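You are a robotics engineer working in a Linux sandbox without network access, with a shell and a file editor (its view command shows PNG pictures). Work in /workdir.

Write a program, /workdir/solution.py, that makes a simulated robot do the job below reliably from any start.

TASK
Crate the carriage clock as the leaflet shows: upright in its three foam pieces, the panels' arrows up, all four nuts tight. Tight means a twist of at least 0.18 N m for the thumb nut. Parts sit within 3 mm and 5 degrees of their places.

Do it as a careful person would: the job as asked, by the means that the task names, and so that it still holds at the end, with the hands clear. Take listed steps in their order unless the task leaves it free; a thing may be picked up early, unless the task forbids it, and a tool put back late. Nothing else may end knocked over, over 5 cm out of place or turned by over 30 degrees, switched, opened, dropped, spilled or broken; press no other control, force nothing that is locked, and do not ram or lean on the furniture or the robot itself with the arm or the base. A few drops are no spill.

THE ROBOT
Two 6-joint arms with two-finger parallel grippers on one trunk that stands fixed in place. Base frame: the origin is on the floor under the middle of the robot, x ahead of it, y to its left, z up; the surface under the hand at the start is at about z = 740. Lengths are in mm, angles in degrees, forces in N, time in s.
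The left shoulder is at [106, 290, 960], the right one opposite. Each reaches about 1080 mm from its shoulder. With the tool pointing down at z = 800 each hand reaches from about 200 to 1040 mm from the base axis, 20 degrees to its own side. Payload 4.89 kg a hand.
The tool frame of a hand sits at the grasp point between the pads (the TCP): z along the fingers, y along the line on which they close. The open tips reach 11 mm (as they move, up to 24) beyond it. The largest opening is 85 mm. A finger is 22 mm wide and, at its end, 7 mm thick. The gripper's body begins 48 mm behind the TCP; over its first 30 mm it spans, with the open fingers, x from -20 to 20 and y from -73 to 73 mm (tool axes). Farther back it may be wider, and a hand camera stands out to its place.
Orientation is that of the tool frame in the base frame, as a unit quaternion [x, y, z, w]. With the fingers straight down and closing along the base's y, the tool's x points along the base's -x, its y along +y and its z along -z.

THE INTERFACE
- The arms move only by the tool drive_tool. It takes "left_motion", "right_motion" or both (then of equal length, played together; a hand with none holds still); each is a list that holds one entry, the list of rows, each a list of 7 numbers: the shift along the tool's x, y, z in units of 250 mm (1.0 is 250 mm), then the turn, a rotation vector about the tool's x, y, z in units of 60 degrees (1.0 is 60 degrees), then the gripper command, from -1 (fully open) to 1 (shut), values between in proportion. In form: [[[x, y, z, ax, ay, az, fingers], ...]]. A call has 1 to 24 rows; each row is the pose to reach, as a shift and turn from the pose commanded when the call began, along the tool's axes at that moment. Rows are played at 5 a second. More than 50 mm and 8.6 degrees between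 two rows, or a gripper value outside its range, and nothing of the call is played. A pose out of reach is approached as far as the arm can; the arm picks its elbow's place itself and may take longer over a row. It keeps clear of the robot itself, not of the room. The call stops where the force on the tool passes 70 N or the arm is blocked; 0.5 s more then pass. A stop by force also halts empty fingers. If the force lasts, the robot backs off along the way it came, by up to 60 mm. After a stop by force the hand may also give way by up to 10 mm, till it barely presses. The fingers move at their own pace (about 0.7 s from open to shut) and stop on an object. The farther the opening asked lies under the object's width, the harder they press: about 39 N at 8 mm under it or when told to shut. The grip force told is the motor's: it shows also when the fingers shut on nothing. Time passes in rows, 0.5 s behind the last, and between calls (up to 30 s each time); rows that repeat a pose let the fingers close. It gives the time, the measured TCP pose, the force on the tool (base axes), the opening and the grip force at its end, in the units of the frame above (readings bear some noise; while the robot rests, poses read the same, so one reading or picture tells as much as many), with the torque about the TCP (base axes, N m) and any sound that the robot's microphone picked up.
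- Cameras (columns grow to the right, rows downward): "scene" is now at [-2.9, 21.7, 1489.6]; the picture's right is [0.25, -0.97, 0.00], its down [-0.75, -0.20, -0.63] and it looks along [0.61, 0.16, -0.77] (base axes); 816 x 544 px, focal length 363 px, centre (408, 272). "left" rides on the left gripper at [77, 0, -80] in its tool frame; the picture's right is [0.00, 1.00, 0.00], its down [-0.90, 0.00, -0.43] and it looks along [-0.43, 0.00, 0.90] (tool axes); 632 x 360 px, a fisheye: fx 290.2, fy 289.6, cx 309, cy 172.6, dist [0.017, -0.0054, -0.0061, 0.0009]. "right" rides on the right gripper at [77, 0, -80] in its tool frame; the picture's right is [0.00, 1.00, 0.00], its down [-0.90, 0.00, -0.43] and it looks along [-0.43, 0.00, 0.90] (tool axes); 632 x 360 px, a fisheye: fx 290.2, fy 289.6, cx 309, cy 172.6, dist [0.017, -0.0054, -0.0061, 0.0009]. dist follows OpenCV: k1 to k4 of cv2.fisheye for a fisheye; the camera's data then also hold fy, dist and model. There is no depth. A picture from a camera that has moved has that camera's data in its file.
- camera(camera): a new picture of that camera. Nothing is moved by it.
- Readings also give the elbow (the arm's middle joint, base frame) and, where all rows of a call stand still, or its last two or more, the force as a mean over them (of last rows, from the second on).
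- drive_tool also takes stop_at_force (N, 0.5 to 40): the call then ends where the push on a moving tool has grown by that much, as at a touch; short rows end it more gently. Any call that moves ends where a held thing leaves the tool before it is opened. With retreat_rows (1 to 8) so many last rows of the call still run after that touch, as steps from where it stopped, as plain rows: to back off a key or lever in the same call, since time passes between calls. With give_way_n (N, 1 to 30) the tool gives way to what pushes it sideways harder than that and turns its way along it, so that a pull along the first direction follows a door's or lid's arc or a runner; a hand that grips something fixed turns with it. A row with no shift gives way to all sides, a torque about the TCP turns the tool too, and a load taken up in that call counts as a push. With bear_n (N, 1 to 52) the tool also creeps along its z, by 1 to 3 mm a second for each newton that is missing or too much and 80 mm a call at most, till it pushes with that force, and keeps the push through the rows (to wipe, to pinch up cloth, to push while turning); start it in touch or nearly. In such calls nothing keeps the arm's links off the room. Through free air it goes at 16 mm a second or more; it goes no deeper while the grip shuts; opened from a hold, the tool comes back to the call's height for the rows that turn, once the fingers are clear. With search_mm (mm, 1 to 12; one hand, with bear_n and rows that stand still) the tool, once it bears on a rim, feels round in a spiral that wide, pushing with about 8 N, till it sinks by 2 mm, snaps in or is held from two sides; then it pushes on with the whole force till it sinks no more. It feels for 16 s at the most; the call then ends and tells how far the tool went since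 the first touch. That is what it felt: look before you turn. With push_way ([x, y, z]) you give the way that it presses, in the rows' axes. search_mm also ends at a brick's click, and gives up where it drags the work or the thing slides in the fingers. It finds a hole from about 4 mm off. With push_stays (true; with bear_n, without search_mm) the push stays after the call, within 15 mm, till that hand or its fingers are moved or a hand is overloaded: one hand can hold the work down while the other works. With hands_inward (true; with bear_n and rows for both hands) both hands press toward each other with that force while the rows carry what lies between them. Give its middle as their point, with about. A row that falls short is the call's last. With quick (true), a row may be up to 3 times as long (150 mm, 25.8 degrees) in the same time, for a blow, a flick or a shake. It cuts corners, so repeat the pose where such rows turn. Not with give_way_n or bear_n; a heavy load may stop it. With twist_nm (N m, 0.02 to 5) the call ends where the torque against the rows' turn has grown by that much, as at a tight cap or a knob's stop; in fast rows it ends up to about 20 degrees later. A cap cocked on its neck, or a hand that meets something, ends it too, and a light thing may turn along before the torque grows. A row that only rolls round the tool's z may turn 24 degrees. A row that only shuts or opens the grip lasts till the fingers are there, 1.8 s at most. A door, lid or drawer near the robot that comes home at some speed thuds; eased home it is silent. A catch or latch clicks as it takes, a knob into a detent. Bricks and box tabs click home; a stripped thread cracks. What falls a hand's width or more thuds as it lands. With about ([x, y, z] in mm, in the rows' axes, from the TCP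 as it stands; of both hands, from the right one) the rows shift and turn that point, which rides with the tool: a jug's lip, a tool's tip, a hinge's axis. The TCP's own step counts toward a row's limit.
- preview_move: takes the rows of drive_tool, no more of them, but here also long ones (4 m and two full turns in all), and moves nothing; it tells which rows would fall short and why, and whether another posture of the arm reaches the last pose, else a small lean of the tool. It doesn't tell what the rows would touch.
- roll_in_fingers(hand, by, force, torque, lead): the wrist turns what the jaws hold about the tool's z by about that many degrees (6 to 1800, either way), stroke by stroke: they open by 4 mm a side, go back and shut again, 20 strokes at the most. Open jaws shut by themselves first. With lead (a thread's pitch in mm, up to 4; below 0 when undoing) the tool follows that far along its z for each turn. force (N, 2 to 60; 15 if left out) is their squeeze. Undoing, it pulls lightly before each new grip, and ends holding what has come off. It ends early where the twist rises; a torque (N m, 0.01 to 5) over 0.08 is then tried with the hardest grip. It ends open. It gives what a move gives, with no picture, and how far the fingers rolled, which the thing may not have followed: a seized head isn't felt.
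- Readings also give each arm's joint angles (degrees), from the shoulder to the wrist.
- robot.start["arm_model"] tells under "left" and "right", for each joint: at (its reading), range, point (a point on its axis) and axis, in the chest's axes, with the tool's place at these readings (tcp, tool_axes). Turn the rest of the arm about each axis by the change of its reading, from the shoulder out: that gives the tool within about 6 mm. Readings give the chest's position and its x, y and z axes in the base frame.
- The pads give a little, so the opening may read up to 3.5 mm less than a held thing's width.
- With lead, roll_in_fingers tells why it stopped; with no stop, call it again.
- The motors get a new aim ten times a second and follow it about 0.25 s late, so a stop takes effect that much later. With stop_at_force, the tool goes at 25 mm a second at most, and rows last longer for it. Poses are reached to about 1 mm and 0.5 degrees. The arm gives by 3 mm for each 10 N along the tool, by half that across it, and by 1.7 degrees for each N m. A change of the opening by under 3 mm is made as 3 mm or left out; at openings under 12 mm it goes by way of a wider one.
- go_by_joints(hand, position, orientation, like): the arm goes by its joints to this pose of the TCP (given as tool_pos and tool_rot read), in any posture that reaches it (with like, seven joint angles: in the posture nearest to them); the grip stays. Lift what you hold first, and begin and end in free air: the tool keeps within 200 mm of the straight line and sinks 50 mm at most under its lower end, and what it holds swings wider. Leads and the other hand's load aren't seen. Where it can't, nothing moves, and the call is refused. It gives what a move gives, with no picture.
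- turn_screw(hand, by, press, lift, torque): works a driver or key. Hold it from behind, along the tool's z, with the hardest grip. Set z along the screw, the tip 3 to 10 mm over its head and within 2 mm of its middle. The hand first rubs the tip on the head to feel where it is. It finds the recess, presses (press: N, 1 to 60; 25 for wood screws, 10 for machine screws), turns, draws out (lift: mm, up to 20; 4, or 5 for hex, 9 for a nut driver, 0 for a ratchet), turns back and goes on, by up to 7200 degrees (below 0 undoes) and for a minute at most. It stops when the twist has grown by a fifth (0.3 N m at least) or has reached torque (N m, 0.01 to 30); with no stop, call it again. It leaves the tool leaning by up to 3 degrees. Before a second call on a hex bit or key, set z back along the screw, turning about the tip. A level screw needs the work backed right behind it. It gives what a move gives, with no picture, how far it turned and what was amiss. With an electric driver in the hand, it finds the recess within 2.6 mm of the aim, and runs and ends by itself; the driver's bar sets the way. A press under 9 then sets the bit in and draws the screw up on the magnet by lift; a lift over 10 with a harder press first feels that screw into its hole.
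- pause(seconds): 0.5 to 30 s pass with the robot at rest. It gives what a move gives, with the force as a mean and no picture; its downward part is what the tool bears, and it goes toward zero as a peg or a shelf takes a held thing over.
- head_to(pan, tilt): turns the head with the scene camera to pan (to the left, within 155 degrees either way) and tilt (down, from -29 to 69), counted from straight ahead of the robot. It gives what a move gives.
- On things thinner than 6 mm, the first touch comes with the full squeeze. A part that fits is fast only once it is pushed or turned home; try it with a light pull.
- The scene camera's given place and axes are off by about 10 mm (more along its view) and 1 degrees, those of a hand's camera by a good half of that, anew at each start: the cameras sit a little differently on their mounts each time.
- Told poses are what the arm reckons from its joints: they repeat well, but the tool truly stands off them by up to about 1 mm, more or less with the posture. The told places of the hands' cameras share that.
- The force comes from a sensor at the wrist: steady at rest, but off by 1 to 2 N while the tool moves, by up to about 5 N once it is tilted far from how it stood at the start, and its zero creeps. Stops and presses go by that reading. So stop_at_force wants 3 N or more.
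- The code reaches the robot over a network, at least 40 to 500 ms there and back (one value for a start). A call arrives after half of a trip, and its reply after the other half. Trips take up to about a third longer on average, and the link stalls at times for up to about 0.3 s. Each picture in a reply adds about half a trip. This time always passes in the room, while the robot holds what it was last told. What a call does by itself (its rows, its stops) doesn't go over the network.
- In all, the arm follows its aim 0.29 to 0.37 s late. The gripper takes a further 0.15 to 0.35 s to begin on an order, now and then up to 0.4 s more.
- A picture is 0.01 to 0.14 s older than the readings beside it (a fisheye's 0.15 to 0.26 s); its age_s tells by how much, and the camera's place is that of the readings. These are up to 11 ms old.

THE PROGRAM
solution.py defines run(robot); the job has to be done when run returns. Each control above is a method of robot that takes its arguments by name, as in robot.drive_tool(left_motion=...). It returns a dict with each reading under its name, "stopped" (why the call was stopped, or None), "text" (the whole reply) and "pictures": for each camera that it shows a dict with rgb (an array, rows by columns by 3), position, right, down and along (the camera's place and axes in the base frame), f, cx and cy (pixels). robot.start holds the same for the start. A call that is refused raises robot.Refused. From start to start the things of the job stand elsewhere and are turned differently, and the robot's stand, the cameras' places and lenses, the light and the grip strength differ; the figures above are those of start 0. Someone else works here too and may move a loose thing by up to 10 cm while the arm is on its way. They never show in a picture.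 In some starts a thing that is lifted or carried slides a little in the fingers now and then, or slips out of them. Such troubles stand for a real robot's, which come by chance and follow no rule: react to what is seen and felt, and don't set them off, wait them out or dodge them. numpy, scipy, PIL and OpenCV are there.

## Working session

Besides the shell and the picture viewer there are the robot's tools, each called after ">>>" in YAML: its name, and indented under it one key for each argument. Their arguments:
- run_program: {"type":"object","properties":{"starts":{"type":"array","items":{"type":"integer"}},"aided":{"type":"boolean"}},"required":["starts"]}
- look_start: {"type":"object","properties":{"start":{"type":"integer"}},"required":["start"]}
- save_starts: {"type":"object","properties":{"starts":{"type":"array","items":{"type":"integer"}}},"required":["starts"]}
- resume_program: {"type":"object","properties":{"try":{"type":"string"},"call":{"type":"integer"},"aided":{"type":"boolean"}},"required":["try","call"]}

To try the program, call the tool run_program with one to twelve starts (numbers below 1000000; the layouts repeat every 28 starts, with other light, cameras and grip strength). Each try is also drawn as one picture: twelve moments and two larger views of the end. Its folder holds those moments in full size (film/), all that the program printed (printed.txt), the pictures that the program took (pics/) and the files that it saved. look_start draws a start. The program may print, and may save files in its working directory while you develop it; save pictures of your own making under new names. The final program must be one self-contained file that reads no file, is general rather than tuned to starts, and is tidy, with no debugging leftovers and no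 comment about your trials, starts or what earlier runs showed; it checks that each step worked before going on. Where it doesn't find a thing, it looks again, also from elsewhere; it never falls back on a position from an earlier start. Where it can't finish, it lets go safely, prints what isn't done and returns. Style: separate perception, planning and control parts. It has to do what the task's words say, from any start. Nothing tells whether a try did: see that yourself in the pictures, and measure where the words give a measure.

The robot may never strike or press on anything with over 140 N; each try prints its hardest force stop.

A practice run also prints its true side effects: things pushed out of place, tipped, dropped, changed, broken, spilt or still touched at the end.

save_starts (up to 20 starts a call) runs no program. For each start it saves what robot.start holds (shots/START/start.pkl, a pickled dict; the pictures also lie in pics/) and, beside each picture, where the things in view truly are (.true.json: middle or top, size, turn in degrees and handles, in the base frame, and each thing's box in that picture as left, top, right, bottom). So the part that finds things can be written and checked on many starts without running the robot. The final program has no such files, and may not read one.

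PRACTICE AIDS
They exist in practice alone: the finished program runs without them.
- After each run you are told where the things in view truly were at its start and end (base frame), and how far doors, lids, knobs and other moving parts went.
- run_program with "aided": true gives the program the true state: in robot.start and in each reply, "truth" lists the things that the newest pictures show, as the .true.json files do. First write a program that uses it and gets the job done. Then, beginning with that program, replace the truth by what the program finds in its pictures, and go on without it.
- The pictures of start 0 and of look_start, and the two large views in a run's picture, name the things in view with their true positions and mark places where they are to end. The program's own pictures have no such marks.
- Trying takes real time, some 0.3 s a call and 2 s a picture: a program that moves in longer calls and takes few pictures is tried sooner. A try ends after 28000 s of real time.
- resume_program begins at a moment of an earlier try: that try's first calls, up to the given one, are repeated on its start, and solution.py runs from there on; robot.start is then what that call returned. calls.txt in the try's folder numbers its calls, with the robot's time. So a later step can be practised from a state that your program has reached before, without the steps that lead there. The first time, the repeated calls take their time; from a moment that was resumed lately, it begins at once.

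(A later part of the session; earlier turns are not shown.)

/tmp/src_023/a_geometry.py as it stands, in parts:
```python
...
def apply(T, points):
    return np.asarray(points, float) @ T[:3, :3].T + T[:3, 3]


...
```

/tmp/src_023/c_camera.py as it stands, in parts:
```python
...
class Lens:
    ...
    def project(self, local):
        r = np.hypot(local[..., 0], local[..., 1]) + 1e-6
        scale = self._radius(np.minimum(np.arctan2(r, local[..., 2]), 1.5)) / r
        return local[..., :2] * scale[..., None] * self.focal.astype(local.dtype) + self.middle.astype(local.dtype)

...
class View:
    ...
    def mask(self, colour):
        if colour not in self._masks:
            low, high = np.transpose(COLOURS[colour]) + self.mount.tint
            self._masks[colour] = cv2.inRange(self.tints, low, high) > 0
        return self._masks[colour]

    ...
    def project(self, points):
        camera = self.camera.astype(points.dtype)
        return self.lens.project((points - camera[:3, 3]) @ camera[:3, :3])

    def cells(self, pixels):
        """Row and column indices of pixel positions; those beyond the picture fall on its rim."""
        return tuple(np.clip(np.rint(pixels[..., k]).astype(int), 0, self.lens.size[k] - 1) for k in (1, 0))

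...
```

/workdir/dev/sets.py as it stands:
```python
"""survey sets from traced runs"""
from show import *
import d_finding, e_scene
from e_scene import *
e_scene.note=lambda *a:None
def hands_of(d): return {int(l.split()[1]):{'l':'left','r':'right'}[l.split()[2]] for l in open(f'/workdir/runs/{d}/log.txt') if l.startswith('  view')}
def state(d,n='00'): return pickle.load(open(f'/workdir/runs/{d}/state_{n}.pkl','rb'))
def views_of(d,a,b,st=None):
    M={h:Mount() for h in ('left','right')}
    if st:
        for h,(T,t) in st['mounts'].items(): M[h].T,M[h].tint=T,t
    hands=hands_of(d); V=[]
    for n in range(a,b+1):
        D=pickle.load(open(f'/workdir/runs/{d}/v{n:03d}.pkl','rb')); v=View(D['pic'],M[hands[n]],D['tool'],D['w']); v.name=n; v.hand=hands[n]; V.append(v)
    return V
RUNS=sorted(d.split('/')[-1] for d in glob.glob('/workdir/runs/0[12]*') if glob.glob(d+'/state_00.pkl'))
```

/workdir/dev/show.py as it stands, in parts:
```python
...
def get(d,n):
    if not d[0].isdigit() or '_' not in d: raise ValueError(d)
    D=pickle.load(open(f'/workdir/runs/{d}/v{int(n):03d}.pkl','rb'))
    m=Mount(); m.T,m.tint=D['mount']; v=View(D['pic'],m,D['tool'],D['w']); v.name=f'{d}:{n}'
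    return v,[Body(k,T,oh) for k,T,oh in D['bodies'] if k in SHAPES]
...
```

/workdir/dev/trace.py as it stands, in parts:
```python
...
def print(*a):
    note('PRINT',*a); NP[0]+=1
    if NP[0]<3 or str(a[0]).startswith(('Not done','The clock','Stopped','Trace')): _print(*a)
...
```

View /tmp/a.png

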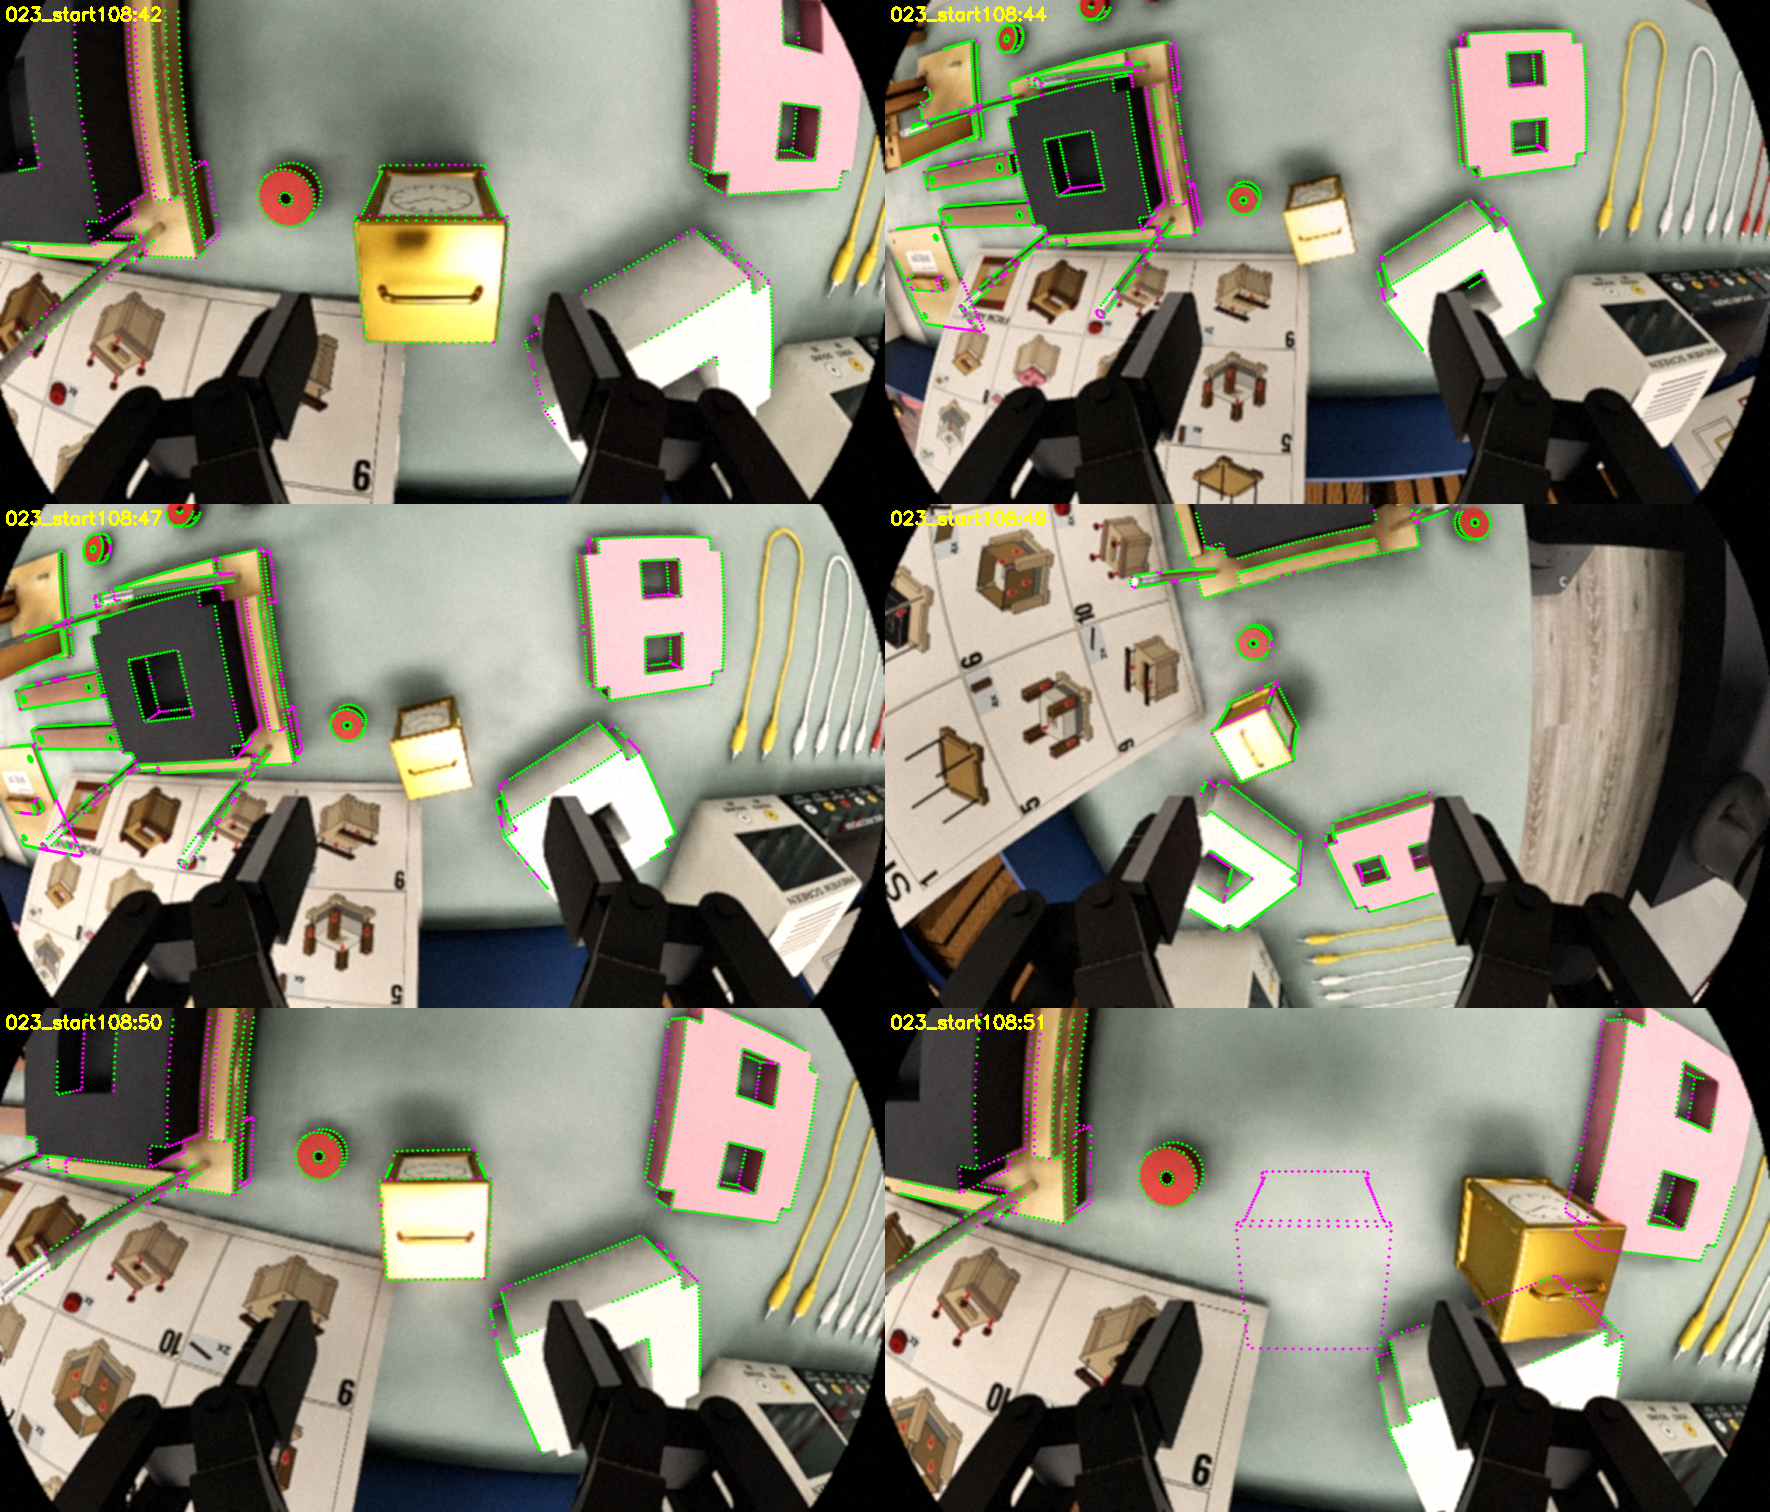

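```bash
cd /workdir && cat > /tmp/t.py <<'E'
from sets import *
for n in (44,47,49,50,83,131,42):
    v,B=get('023_start108',n)
    c=[b for b in get('023_start108',50 if n<51 and n!=42 else n)[1] if b.kind=='clock'][0]
    p=apply(c.T,c.shape.inner[:60]); cells=v.cells(v.project(p)); px=v.rgb[cells].astype(int); m=v.mask('brass')[cells]
    print(n,'brass %.2f'%m.mean(),'max',v.rgb.reshape(-1,3).max(0), 'nonbrass:',sorted(map(tuple,px[~m].tolist()),reverse=True)[::3])
E
dev/py /tmp/t.py
```

```text
44 brass 0.12 max [255 253 243] nonbrass: [(255, 252, 210), (255, 247, 236), (255, 247, 220), (255, 246, 221), (255, 245, 231), (255, 244, 231), (255, 243, 184), (255, 241, 158), (254, 248, 213), (253, 245, 166), (250, 235, 213), (244, 225, 205), (239, 220, 171), (218, 191, 149), (180, 156, 126), (141, 124, 98), (109, 90, 50), (71, 48, 22)]
47 brass 0.30 max [255 255 255] nonbrass: [(255, 255, 255), (255, 255, 230), (255, 255, 219), (255, 255, 186), (255, 254, 250), (255, 253, 231), (255, 244, 215), (254, 253, 225), (251, 251, 203), (241, 226, 190), (226, 207, 180), (159, 139, 107), (138, 111, 70), (90, 75, 53)]
49 brass 0.27 max [255 255 253] nonbrass: [(255, 255, 247), (255, 255, 241), (255, 255, 226), (255, 254, 244), (255, 254, 216), (255, 252, 240), (255, 251, 230), (255, 249, 214), (255, 248, 219), (255, 246, 184), (254, 241, 187), (238, 217, 149), (210, 185, 119), (177, 168, 147), (83, 65, 37)]
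50 brass 0.23 max [255 255 251] nonbrass: [(255, 255, 247), (255, 255, 244), (255, 255, 227), (255, 255, 193), (255, 255, 175), (255, 254, 212), (255, 253, 196), (255, 252, 240), (255, 251, 239), (255, 234, 161), (254, 252, 237), (253, 255, 244), (253, 252, 245), (243, 217, 127), (143, 125, 93), (111, 88, 51)]
83 brass 0.15 max [255 249 241] nonbrass: [(255, 248, 238), (255, 246, 237), (255, 245, 237), (255, 245, 229), (255, 244, 234), (255, 244, 208), (255, 242, 234), (255, 242, 196), (254, 245, 234), (254, 242, 234), (253, 243, 234), (253, 241, 231), (252, 242, 233), (243, 216, 143), (196, 165, 98), (172, 142, 96), (154, 134, 101)]
131 brass 0.23 max [255 248 239] nonbrass: [(255, 246, 236), (255, 245, 234), (255, 244, 232), (255, 242, 229), (255, 240, 229), (255, 240, 203), (254, 243, 235), (254, 240, 234), (253, 240, 232), (253, 239, 232), (252, 238, 202), (251, 240, 232), (249, 238, 230), (216, 188, 155), (177, 164, 139), (89, 72, 43)]
42 brass 0.70 max [255 255 255] nonbrass: [(255, 255, 255), (255, 255, 239), (255, 255, 166), (255, 252, 203), (253, 253, 234), (165, 154, 130)]
```

```bash
cd /workdir && for d in runs/015_* runs/01[789]_* runs/02[12]_*; do n=$(grep -c "^===== " $d/log.txt); echo "$d steps $n: $(grep PRINT $d/log.txt | cut -c7-60 | sort | uniq -c | awk '{$1=$1};1' | tr '\n' ';')"; done; cat dev/mk; sed -n 1,200p dev/trace.py 2>/dev/null | head -120
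```

```text
runs/015_* steps : 
runs/019_start56 steps 19: 1 The clock is crated.;1 cradle: the fingers did not get to the cradle;2 panel: the panel lies otherwise than planned;
runs/019_start57 steps 19: 1 The clock is crated.;1 bar: the bar left the fingers;1 pad: the fingers did not get to the pad;
runs/019_start58 steps 11: 1 Not done: panel, pad, top, bar, bar, nut, nut, nut, nu;1 Stopped: the panel could not be put in.;1 clock: the clock is not where it was;1 clock: the clock lies otherwise than planned;1 panel: something is in the panel's way;9 panel: the panel did not go in;
runs/019_start59 steps 9: 1 Not done: panel, panel, panel, pad, top, bar, bar, nut;1 Stopped: the panel could not be put in.;1 panel: no way was found to take the panel;8 panel: the panel did not go in;1 panel: the panel is not where it was;
runs/019_start60 steps 19: 1 The clock is crated.;2 panel: the panel lies otherwise than planned;
runs/019_start61 steps 19: 1 The clock is crated.;
runs/019_start63 steps 10: 1 Not done: panel, panel, pad, top, bar, bar, nut, nut,;1 Stopped: the panel could not be put in.;8 panel: the panel did not go in;2 panel: the panel lies otherwise than planned;
runs/019_start64 steps 10: 1 Not done: panel, panel, pad, top, bar, bar, nut, nut,;1 Stopped: the panel could not be put in.;8 panel: the panel did not go in;2 panel: the panel lies otherwise than planned;
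runs/019_start65 steps 19: 1 The clock is crated.;1 bar: the fingers did not get to the bar;
runs/019_start66 steps 11: 1 Not done: panel, pad, top, bar, bar, nut, nut, nut, nu;1 Stopped: the panel could not be put in.;10 panel: the panel did not go in;
runs/019_start69 steps 19: 1 The clock is crated.;1 cradle: the fingers did not close on the cradle;
runs/019_start70 steps 19: 1 The clock is crated.;1 cradle: the fingers did not get to the cradle;
runs/021_start67 steps : 
runs/021_start71 steps : 
runs/021_start72 steps : 
runs/021_start74 steps : 
runs/021_start75 steps : 
runs/021_start76 steps : 
runs/021_start77 steps : 
runs/021_start79 steps : 
runs/021_start81 steps : 
runs/021_start82 steps : 
runs/021_start83 steps : 
runs/021_start86 steps : 
runs/022_start74 steps 19: 1 The clock is crated.;
runs/022_start79 steps 7: 1 Not done: post, panel, panel, panel, panel, pad, top,;1 Stopped: the post could not be put in.;10 post: no way was found to take the post;
runs/022_start82 steps 19: 1 The clock is crated.;
runs/022_start83 steps 19: 1 The clock is crated.;1 bar: the bar left the fingers;
runs/022_start86 steps 19: 1 The clock is crated.;
#!/bin/bash
# mk [STOP] [RESUME state file] [extra.py]: traced dev build
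cd /workdir; echo "STOP=${1:-99}; RESUME='${2}'" > /tmp/cfg.py; dev/py dev/build.py /tmp/cfg.py dev/trace.py $3
import os, pickle, time, traceback, builtins
np.set_printoptions(suppress=True,precision=2,linewidth=170)
LOG=open('log.txt','w'); T0=time.time(); JOB=[None]; NC=[0]; NV=[0]; PENDING=[]
def note(*a): builtins.print(*[round(float(x),2) if isinstance(x,(float,np.floating)) else x for x in a],file=LOG,flush=True)
def snapshot(job):
    s=job.scene
    return dict(bodies=[(b.kind,b.T,bool(b.sits_on)) for b in s.bodies],clutter=s.clutter,bare=s.bare,mounts={h:(a.mount.T,a.mount.tint) for h,a in job.arms.items()},
        grips={h:a.grip for h,a in job.arms.items()},arm=job.arm and job.arm.side,to_do=len(job.to_do),surveys=job.surveys,call=NC[0],start=job.start0)
def flush_views():
    job=JOB[0]
    for name,pic,v,load in PENDING:
        pickle.dump(dict(pic=pic,tool=v.tool,w=v.opening,mount=(v.mount.T,v.mount.tint),bodies=[(b.kind,b.world,False) for b in job.scene.bodies]+([(load.kind,load.T,True)] if load else [])),open(name,'wb'))
    PENDING.clear()
_call=Link.call; CMD={}; GOAL={}; _print=builtins.print; NP=[0]
def print(*a):
    note('PRINT',*a); NP[0]+=1
    if NP[0]<3 or str(a[0]).startswith(('Not done','The clock','Stopped','Trace')): _print(*a)
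def L(x): return '['+' '.join('%.1f'%v for v in x)+']'
def call(self,name,**kw):
    flush_views()
    for h,a in JOB[0].arms.items(): CMD.setdefault(h,a.tool)
    r=_call(self,name,**kw); NC[0]+=1
    if name!='camera':
        h='left' if 'left_motion' in kw or kw.get('hand')=='left' else 'right'; err=''
        for g,a in JOB[0].arms.items():
            if g+'_motion' in kw and not r['stopped'] and 'bear_n' not in kw:
                row=np.array(kw[g+'_motion'][0][-1]); CMD[g]=CMD[g]@pose(row[:3]*250,spin(row[3:6]*60))
                if g==h and g in GOAL: err='e%s c%s a%.1f'%(L((a.tool-GOAL[g])[:3,3]),L((a.tool-CMD[g])[:3,3]),gap(a.tool,GOAL[g])[1])
            elif g==h: CMD[g]=a.tool
        opts=' '.join('%s=%s'%(k.replace('stop_at_force','saf'),v) for k,v in kw.items() if 'motion' not in k and k not in('hand','push_way'))
        extra={k:v for k,v in r.items() if not k.startswith(('left','right','chest','head','stopped','stops so')) and k not in('t','text','pictures','truth')}
        stop=(r['stopped'] or '').replace('the force on the tool changed by as much as was asked','TOUCH').replace('stopped in row ','r').split('; the commanded')[0]
        note('   #%d'%NC[0],name[:5],h[0],opts,len(kw.get(h+'_motion',[[]])[0]),'t',r['t'],L(r[h+'_tool_pos']),'F'+L(r[h+'_force']),'w',r[h+'_grip_width'],r[h+'_finger_force'],stop[:150],extra or '',err,'M',r[h+'_ft_torque'])
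    self.last=r
    return r
Link.call=call
_rows=Arm.rows
def rows(self,path): GOAL[self.side]=path[-1]; return _rows(self,path)
Arm.rows=rows
_look=Arm.look
def look(self):
    v=_look(self); NV[0]+=1; note('  view',NV[0],self.side[0])
    PENDING.append(('v%03d.pkl'%NV[0],self.link.last['pictures'][self.side],v,self.load)); return v
Arm.look=look
def wrap_method(cls,name,before=None,after=None):
    f=getattr(cls,name)
    def g(self,*a,**k):
        if before: before(self,*a,**k)
        try: r=f(self,*a,**k)
        except Setback as e:
            if name in('fetch','insert','check','stand_on_bench'): note('SETBACK',name,e)
            raise
        if after: after(self,r,*a,**k)
        return r
    setattr(cls,name,g)
def on_pack(job,slot):
    n=job.slots.index(slot); note('=====',n,slot.kind,'call',NC[0],'t',job.link.readings['t'],'real %.0f'%(time.time()-T0)); pickle.dump(snapshot(job),open('state_%02d%s.pkl'%(n,'_%d'%NC[0] if os.path.exists('state_%02d.pkl'%n) else ''),'wb'))
def on_fetch(job,p):
    note('== plan',p.part.kind,p.side,'slot' if p.slot else 'bench %s'%p.goal[:3,3],np.int_(p.part.centre),'tilt %.0f'%tilt_of(p.part.world),'lean',p.grasp.lean,'heading %.0f'%heading_of(p.pick),'open',p.opening_in,p.opening_out,'cost',getattr(job.planner,'cost',0))
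def on_found(sc,r,*a,**k):
    note('FOUND lacking',{k:sc.lacking(k) for k in LOOKS if sc.lacking(k)},'low',[(b.kind,round(b.worth,2),tuple(np.int_(b.centre).tolist())) for b in sc.bodies if getattr(b,'worth',1)<SURE and not b.sits_on])
wrap_method(Job,'pack',on_pack); wrap_method(Job,'fetch',on_fetch)
for n in ('insert','check','stand_on_bench'): wrap_method(Job,n)
wrap_method(Scene,'begin',None,on_found); wrap_method(Scene,'search',None,on_found)
_init=Job.__init__
def init(self,robot):
    JOB[0]=self
    if RESUME:
        st=pickle.load(open(RESUME,'rb')); 
        for k in ('arm_model','chest position','chest axes'): robot.start.setdefault(k,st['start'][k])
    _init(self,robot); self.start0={k:v for k,v in robot.start.items() if k in('arm_model','chest position','chest axes')}
    if RESUME:
        s=self.scene; s.bodies=[Body(k,T) for k,T,_ in st['bodies']]; s.clutter,s.bare=st['clutter'],st['bare']
        for b,(_,_,on) in zip(s.bodies,st['bodies']): b.sits_on=s.base if on else None
        for b,sl in zip(s.packed(),self.slots): b.slot=sl; assert b.kind==sl.kind
        for h,a in self.arms.items(): a.mount.T,a.mount.tint=st['mounts'][h]; a.grip=st['grips'][h]
        self.arm=self.arms.get(st['arm']); self.surveys=st['surveys']; NC[0]=st['call']
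        s.begin=lambda views:None; survey=self.survey
        def skip(): self.survey=survey
        self.survey=skip
Job.__init__=init
_pack=Job.pack
def pack(self,slot):
    if self.slots.index(slot)>=STOP: raise Unfinished('dev stop')
    return _pack(self,slot)
Job.pack=pack
_run=run
def run(robot):
    try: _run(robot)
    except Exception:
        note(traceback.format_exc()); print(traceback.format_exc()[-600:])
    flush_views(); note('END t',JOB[0].link.readings['t'],'real %.0f'%(time.time()-T0)); pickle.dump(snapshot(JOB[0]),open('state_end.pkl','wb'))grep: runs/015_*/log.txt: No such file or directory
grep: runs/015_*/log.txt: No such file or directory
grep: runs/021_start67/log.txt: No such file or directory
grep: runs/021_start67/log.txt: No such file or directory
grep: runs/021_start71/log.txt: No such file or directory
grep: runs/021_start71/log.txt: No such file or directory
grep: runs/021_start72/log.txt: No such file or directory
grep: runs/021_start72/log.txt: No such file or directory
grep: runs/021_start74/log.txt: No such file or directory
grep: runs/021_start74/log.txt: No such file or directory
grep: runs/021_start75/log.txt: No such file or directory
grep: runs/021_start75/log.txt: No such file or directory
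grep: runs/021_start76/log.txt: No such file or directory
grep: runs/021_start76/log.txt: No such file or directory
grep: runs/021_start77/log.txt: No such file or directory
grep: runs/021_start77/log.txt: No such file or directory
grep: runs/021_start79/log.txt: No such file or directory
grep: runs/021_start79/log.txt: No such file or directory
grep: runs/021_start81/log.txt: No such file or directory
grep: runs/021_start81/log.txt: No such file or directory
grep: runs/021_start82/log.txt: No such file or directory
grep: runs/021_start82/log.txt: No such file or directory
grep: runs/021_start83/log.txt: No such file or directory
grep: runs/021_start83/log.txt: No such file or directory
grep: runs/021_start86/log.txt: No such file or directory
grep: runs/021_start86/log.txt: No such file or directory
```

```bash
cd /workdir && ls runs/021_start67 | head; df -h /workdir | tail -1; for d in 019_start57 022_start83 023_start106 023_start107 023_start108; do echo "=== $d"; grep -n -B7 "left the fingers" runs/$d/log.txt | grep -v "PRINT [a-z]*:" | sed 's/ c\[[^]]*\]//; s/ M \[.*//' | cut -c1-210 | grep -v "^[0-9]*-  view\|  load\|  short" | head -40; done; grep -l "held thing left" runs/*/log.txt
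```

```text
/dev/vda        252G  5.7G   76G   7% /
=== 019_start57
627-   #371 drive r saf=4.0 9 t 972.3 [580.0 -89.3 766.1] F[0.5 0.2 -0.6] w 41.7 0.2   e[-0.2 0.6 -0.0] a0.5
629-   #372 drive r  2 t 974.2 [580.0 -89.3 766.3] F[0.5 0.2 -0.3] w 24.0 38.5   e[0.0 0.0 0.2] a0.0
630-   #373 drive r saf=4.0 7 t 978.3 [579.3 -89.5 847.3] F[0.1 0.4 -0.4] w 0.0 31.3 r4 (right hand): the held thing left the tool  
633-   #375 drive r  2 t 981.1 [579.4 -89.5 847.3] F[0.4 0.4 -0.6] w 42.3 0.1   e[0.1 0.0 0.0] a0.0
634:SETBACK fetch the bar left the fingers
=== 022_start83
540-   #316 drive l saf=4.0 8 t 733.8 [538.4 6.5 766.6] F[-0.2 0.2 0.7] w 42.5 0.0   e[0.6 -0.2 -0.2] a0.4
542-   #317 drive l  2 t 735.5 [538.3 6.6 766.5] F[-0.4 0.2 0.8] w 24.1 22.2   e[-0.1 0.1 -0.1] a0.0
543-   #318 drive l saf=4.0 7 t 740.8 [537.6 7.2 884.3] F[0.1 0.6 0.2] w 0.0 16.5 r5 (left hand): the held thing left the tool {'heard': 'thud'} 
546-   #320 drive l  2 t 743.2 [537.6 7.2 884.3] F[0.3 0.7 -0.1] w 42.5 0.1   e[0.0 0.0 0.0] a0.0
547:SETBACK fetch the bar left the fingers
=== 023_start106
52-   #45 drive l saf=4.0 7 t 89.5 [444.9 266.6 778.9] F[0.2 -0.1 0.2] w 14.8 0.0   e[0.1 0.6 0.1] a0.6
54-   #46 drive l  2 t 91.8 [444.9 266.6 778.8] F[0.0 -0.1 0.3] w 41.6 0.2   e[0.0 0.0 -0.1] a0.6
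55-   #47 drive l saf=5.5 5 t 98.6 [444.7 266.4 904.7] F[0.3 -0.3 -0.5] w 40.8 0.0  {'heard': 'thud'} e[-0.2 -0.2 0.1] a0.5
58-   #49 drive l  2 t 101.1 [444.7 266.4 904.7] F[0.3 -0.3 -0.4] w 14.8 0.0   e[0.0 0.0 0.0] a0.0
59:SETBACK fetch the cradle left the fingers
--
83-   #67 drive l saf=4.0 9 t 136.2 [444.0 266.5 778.6] F[0.2 -0.1 0.0] w 14.8 0.1   e[0.1 0.3 -0.3] a0.2
85-   #68 drive l  2 t 138.8 [444.0 266.5 778.4] F[0.2 -0.1 0.1] w 40.8 0.1   e[0.0 0.0 -0.2] a0.0
86-   #69 drive l saf=5.5 5 t 146.1 [443.8 266.5 904.6] F[-0.2 -0.2 -0.4] w 41.2 0.0  {'heard': 'thud'} e[-0.2 0.0 0.3] a0.2
89-   #71 drive l  2 t 148.6 [443.8 266.5 904.5] F[0.2 -0.5 -0.8] w 15.6 0.1   e[0.0 0.0 -0.1] a0.0
90:SETBACK fetch the cradle left the fingers
--
114-   #89 drive l saf=4.0 7 t 183.3 [444.3 266.3 779.1] F[0.1 -0.5 0.1] w 15.2 0.0   e[0.7 0.4 0.2] a0.2
116-   #90 drive l  2 t 185.8 [444.4 266.2 778.9] F[-0.1 -0.6 -0.1] w 42.4 0.1   e[0.1 -0.1 -0.2] a0.7
117-   #91 drive l saf=5.5 5 t 191.7 [443.3 265.2 905.3] F[-0.3 -0.2 -0.3] w 42.0 0.0   e[-1.1 -1.0 -0.0] a0.5
120-   #93 drive l  2 t 194.0 [443.2 265.2 905.2] F[0.0 -0.3 -0.3] w 15.2 0.0   e[-0.1 0.0 -0.1] a0.5
121:SETBACK fetch the cradle left the fingers
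=== 023_start107
56-PRINT injected drop cradle 112
57-   #48 drive l  2 t 97.0 [494.9 340.9 890.5] F[0.0 -0.6 0.1] w 15.2 0.1  {'heard': 'thud'} e[0.0 0.0 -0.2] a0.0
58-   #49 drive l  3 t 98.5 [494.8 340.9 890.5] F[0.1 -0.7 -0.3] w 15.2 0.1   e[-0.1 0.0 -0.2] a0.0
59-   #50 drive l  2 t 100.2 [494.9 340.9 890.5] F[0.2 -0.4 -0.4] w 41.3 0.0   e[0.0 0.0 -0.2] a0.0
62-   #52 drive l  2 t 102.5 [494.9 340.9 890.5] F[0.2 -0.6 -0.1] w 15.2 0.0   e[0.0 0.0 -0.2] a0.0
63:SETBACK fetch the cradle left the fingers
--
124-PRINT injected drop clock 103
125-   #90 drive l  2 t 188.6 [649.1 406.2 900.6] F[0.2 -0.8 -0.5] w 55.8 0.0  {'heard': 'thud'} e[0.0 -0.1 -0.1] a0.0
126-   #91 drive l  3 t 190.1 [649.1 406.2 900.6] F[0.5 -0.9 -0.2] w 55.8 0.0   e[0.0 -0.1 -0.1] a0.0
127-   #92 drive l  2 t 192.2 [649.1 406.2 900.6] F[0.5 -0.7 -0.4] w 0.0 16.6   e[0.0 -0.1 -0.1] a0.0
130-   #94 drive l  2 t 194.8 [649.1 406.2 900.6] F[0.2 -0.7 -0.3] w 67.9 0.0   e[0.0 -0.1 -0.1] a0.0
131:SETBACK fetch the clock left the fingers
--
200-PRINT injected drop collar 101
201-   #140 drive l  2 t 304.9 [653.4 542.2 905.3] F[0.5 -0.6 0.2] w 19.9 0.1  {'heard': 'thud'} e[0.0 0.0 -0.1] a0.0
202-   #141 drive l  3 t 306.4 [653.5 542.2 905.3] F[0.5 -0.5 0.1] w 19.9 0.0   e[0.1 0.0 -0.1] a0.0
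203-   #142 drive l  2 t 308.0 [653.5 542.2 905.3] F[0.1 -0.7 0.3] w 41.3 0.0   e[0.1 0.0 -0.1] a0.0
206-   #144 drive l  2 t 310.2 [653.5 542.2 905.3] F[0.4 -0.7 0.3] w 19.9 0.1   e[0.1 0.0 -0.1] a0.0
207:SETBACK fetch the collar left the fingers
--
237-   #166 drive l  7 t 356.4 [525.0 542.6 988.0] F[0.7 -0.2 0.2] w 41.3 0.1  {'heard': 'thud'} e[-0.1 0.2 -0.5] a0.2
238-   #167 drive l  19 t 361.0 [525.2 144.6 995.9] F[0.9 -0.5 0.9] w 41.3 0.1   e[0.1 -0.5 0.8] a0.2
241-   #169 drive l  2 t 363.2 [525.3 145.0 995.7] F[0.4 -0.3 0.4] w 19.9 0.0   e[0.1 0.4 -0.2] a0.0
242:SETBACK insert the collar left the fingers
=== 023_start108
56-PRINT injected drop cradle 125
57-   #48 drive l  2 t 86.4 [486.1 183.5 904.1] F[0.4 -0.4 -0.7] w 14.7 0.1   e[0.0 0.0 0.0] a0.5
58-   #49 drive l  3 t 87.7 [486.1 183.5 904.1] F[0.5 -0.2 -0.6] w 14.7 0.1   e[0.0 0.0 0.0] a0.5
59-   #50 drive l  2 t 89.4 [486.1 183.5 904.1] F[0.5 -0.2 -0.7] w 40.8 0.0   e[0.0 0.0 0.0] a0.5
62-   #52 drive l  2 t 91.1 [486.1 183.5 904.1] F[0.3 -0.2 -0.7] w 14.7 0.0   e[0.0 0.0 0.0] a0.5
63:SETBACK fetch the cradle left the fingers
--
123-PRINT injected drop clock 77
124-   #89 drive l  2 t 165.4 [634.6 202.1 875.2] F[0.0 -0.4 -0.4] w 55.5 0.1   e[0.0 0.0 0.1] a0.0
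125-   #90 drive l  3 t 166.7 [634.6 202.1 875.2] F[-0.3 -0.2 -0.2] w 55.5 0.1   e[0.0 0.0 0.1] a0.0
126-   #91 drive l  2 t 168.6 [634.6 202.1 875.2] F[-0.4 -0.2 -0.2] w 0.0 23.2   e[0.0 0.0 0.1] a0.0
129-   #93 drive l  2 t 170.8 [634.6 202.1 875.2] F[-0.5 -0.1 -0.3] w 68.4 0.0   e[0.0 0.0 0.1] a0.0
130:SETBACK fetch the clock left the fingers
--
242-   #184 drive l saf=4.0 9 t 318.3 [610.4 292.5 797.0] F[-0.6 -0.5 0.4] w 58.5 0.1   e[0.8 -0.3 -0.5] a0.5
244-   #185 drive l  2 t 320.4 [610.3 292.5 797.1] F[-1.8 -0.7 1.1] w 48.3 28.5   e[-0.1 0.0 0.1] a0.1
245-   #186 drive l saf=7.0 5 t 323.0 [610.1 292.7 849.9] F[-0.4 -0.8 0.0] w 27.9 1.6 r3 (left hand): the held thing left the tool  
248-   #188 drive l  2 t 325.2 [610.1 292.7 850.0] F[-0.4 -0.5 -0.5] w 68.4 0.0   e[0.0 0.0 0.1] a0.0
249:SETBACK fetch the clock left the fingers
--
430-PRINT injected drop collar 85
431-   #318 drive l  2 t 552.7 [710.6 340.7 889.2] F[-1.0 -1.0 -0.7] w 20.4 0.1   e[0.0 0.0 0.1] a0.0
432-   #319 drive l  3 t 554.0 [710.6 340.7 889.2] F[-0.8 -0.9 -0.4] w 20.4 0.1   e[0.0 0.0 0.1] a0.0
433-   #320 drive l  2 t 555.5 [710.6 340.7 889.2] F[-1.1 -0.9 -0.4] w 41.1 0.0   e[0.0 0.0 0.1] a0.0
436-   #322 drive l  2 t 557.5 [710.6 340.7 889.2] F[-1.0 -0.8 -0.5] w 20.4 0.0   e[0.0 0.0 0.1] a0.0
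437:SETBACK fetch the collar left the fingers
--
533-   #385 drive l saf=4.0 8 t 674.8 [576.7 -1.7 869.8] F[-0.2 -1.1 0.0] w 20.1 0.0   e[-0.0 0.4 0.4] a0.3
535-   #386 drive l  2 t 676.3 [576.7 -1.7 870.0] F[-0.2 -0.9 0.2] w 42.0 0.2   e[0.0 0.0 0.2] a0.0
536-   #387 drive l saf=5.5 5 t 682.1 [577.1 -1.6 997.4] F[-0.5 -0.8 -0.6] w 40.8 0.3   e[0.4 0.1 -0.2] a0.0
539-   #389 drive l  2 t 684.0 [577.0 -1.6 997.3] F[-0.6 -1.0 -1.1] w 20.1 0.0   e[-0.1 0.0 -0.1] a0.0
540:SETBACK fetch the collar left the fingers
runs/019_start57/log.txt
runs/022_start83/log.txt
runs/023_start108/log.txt
```

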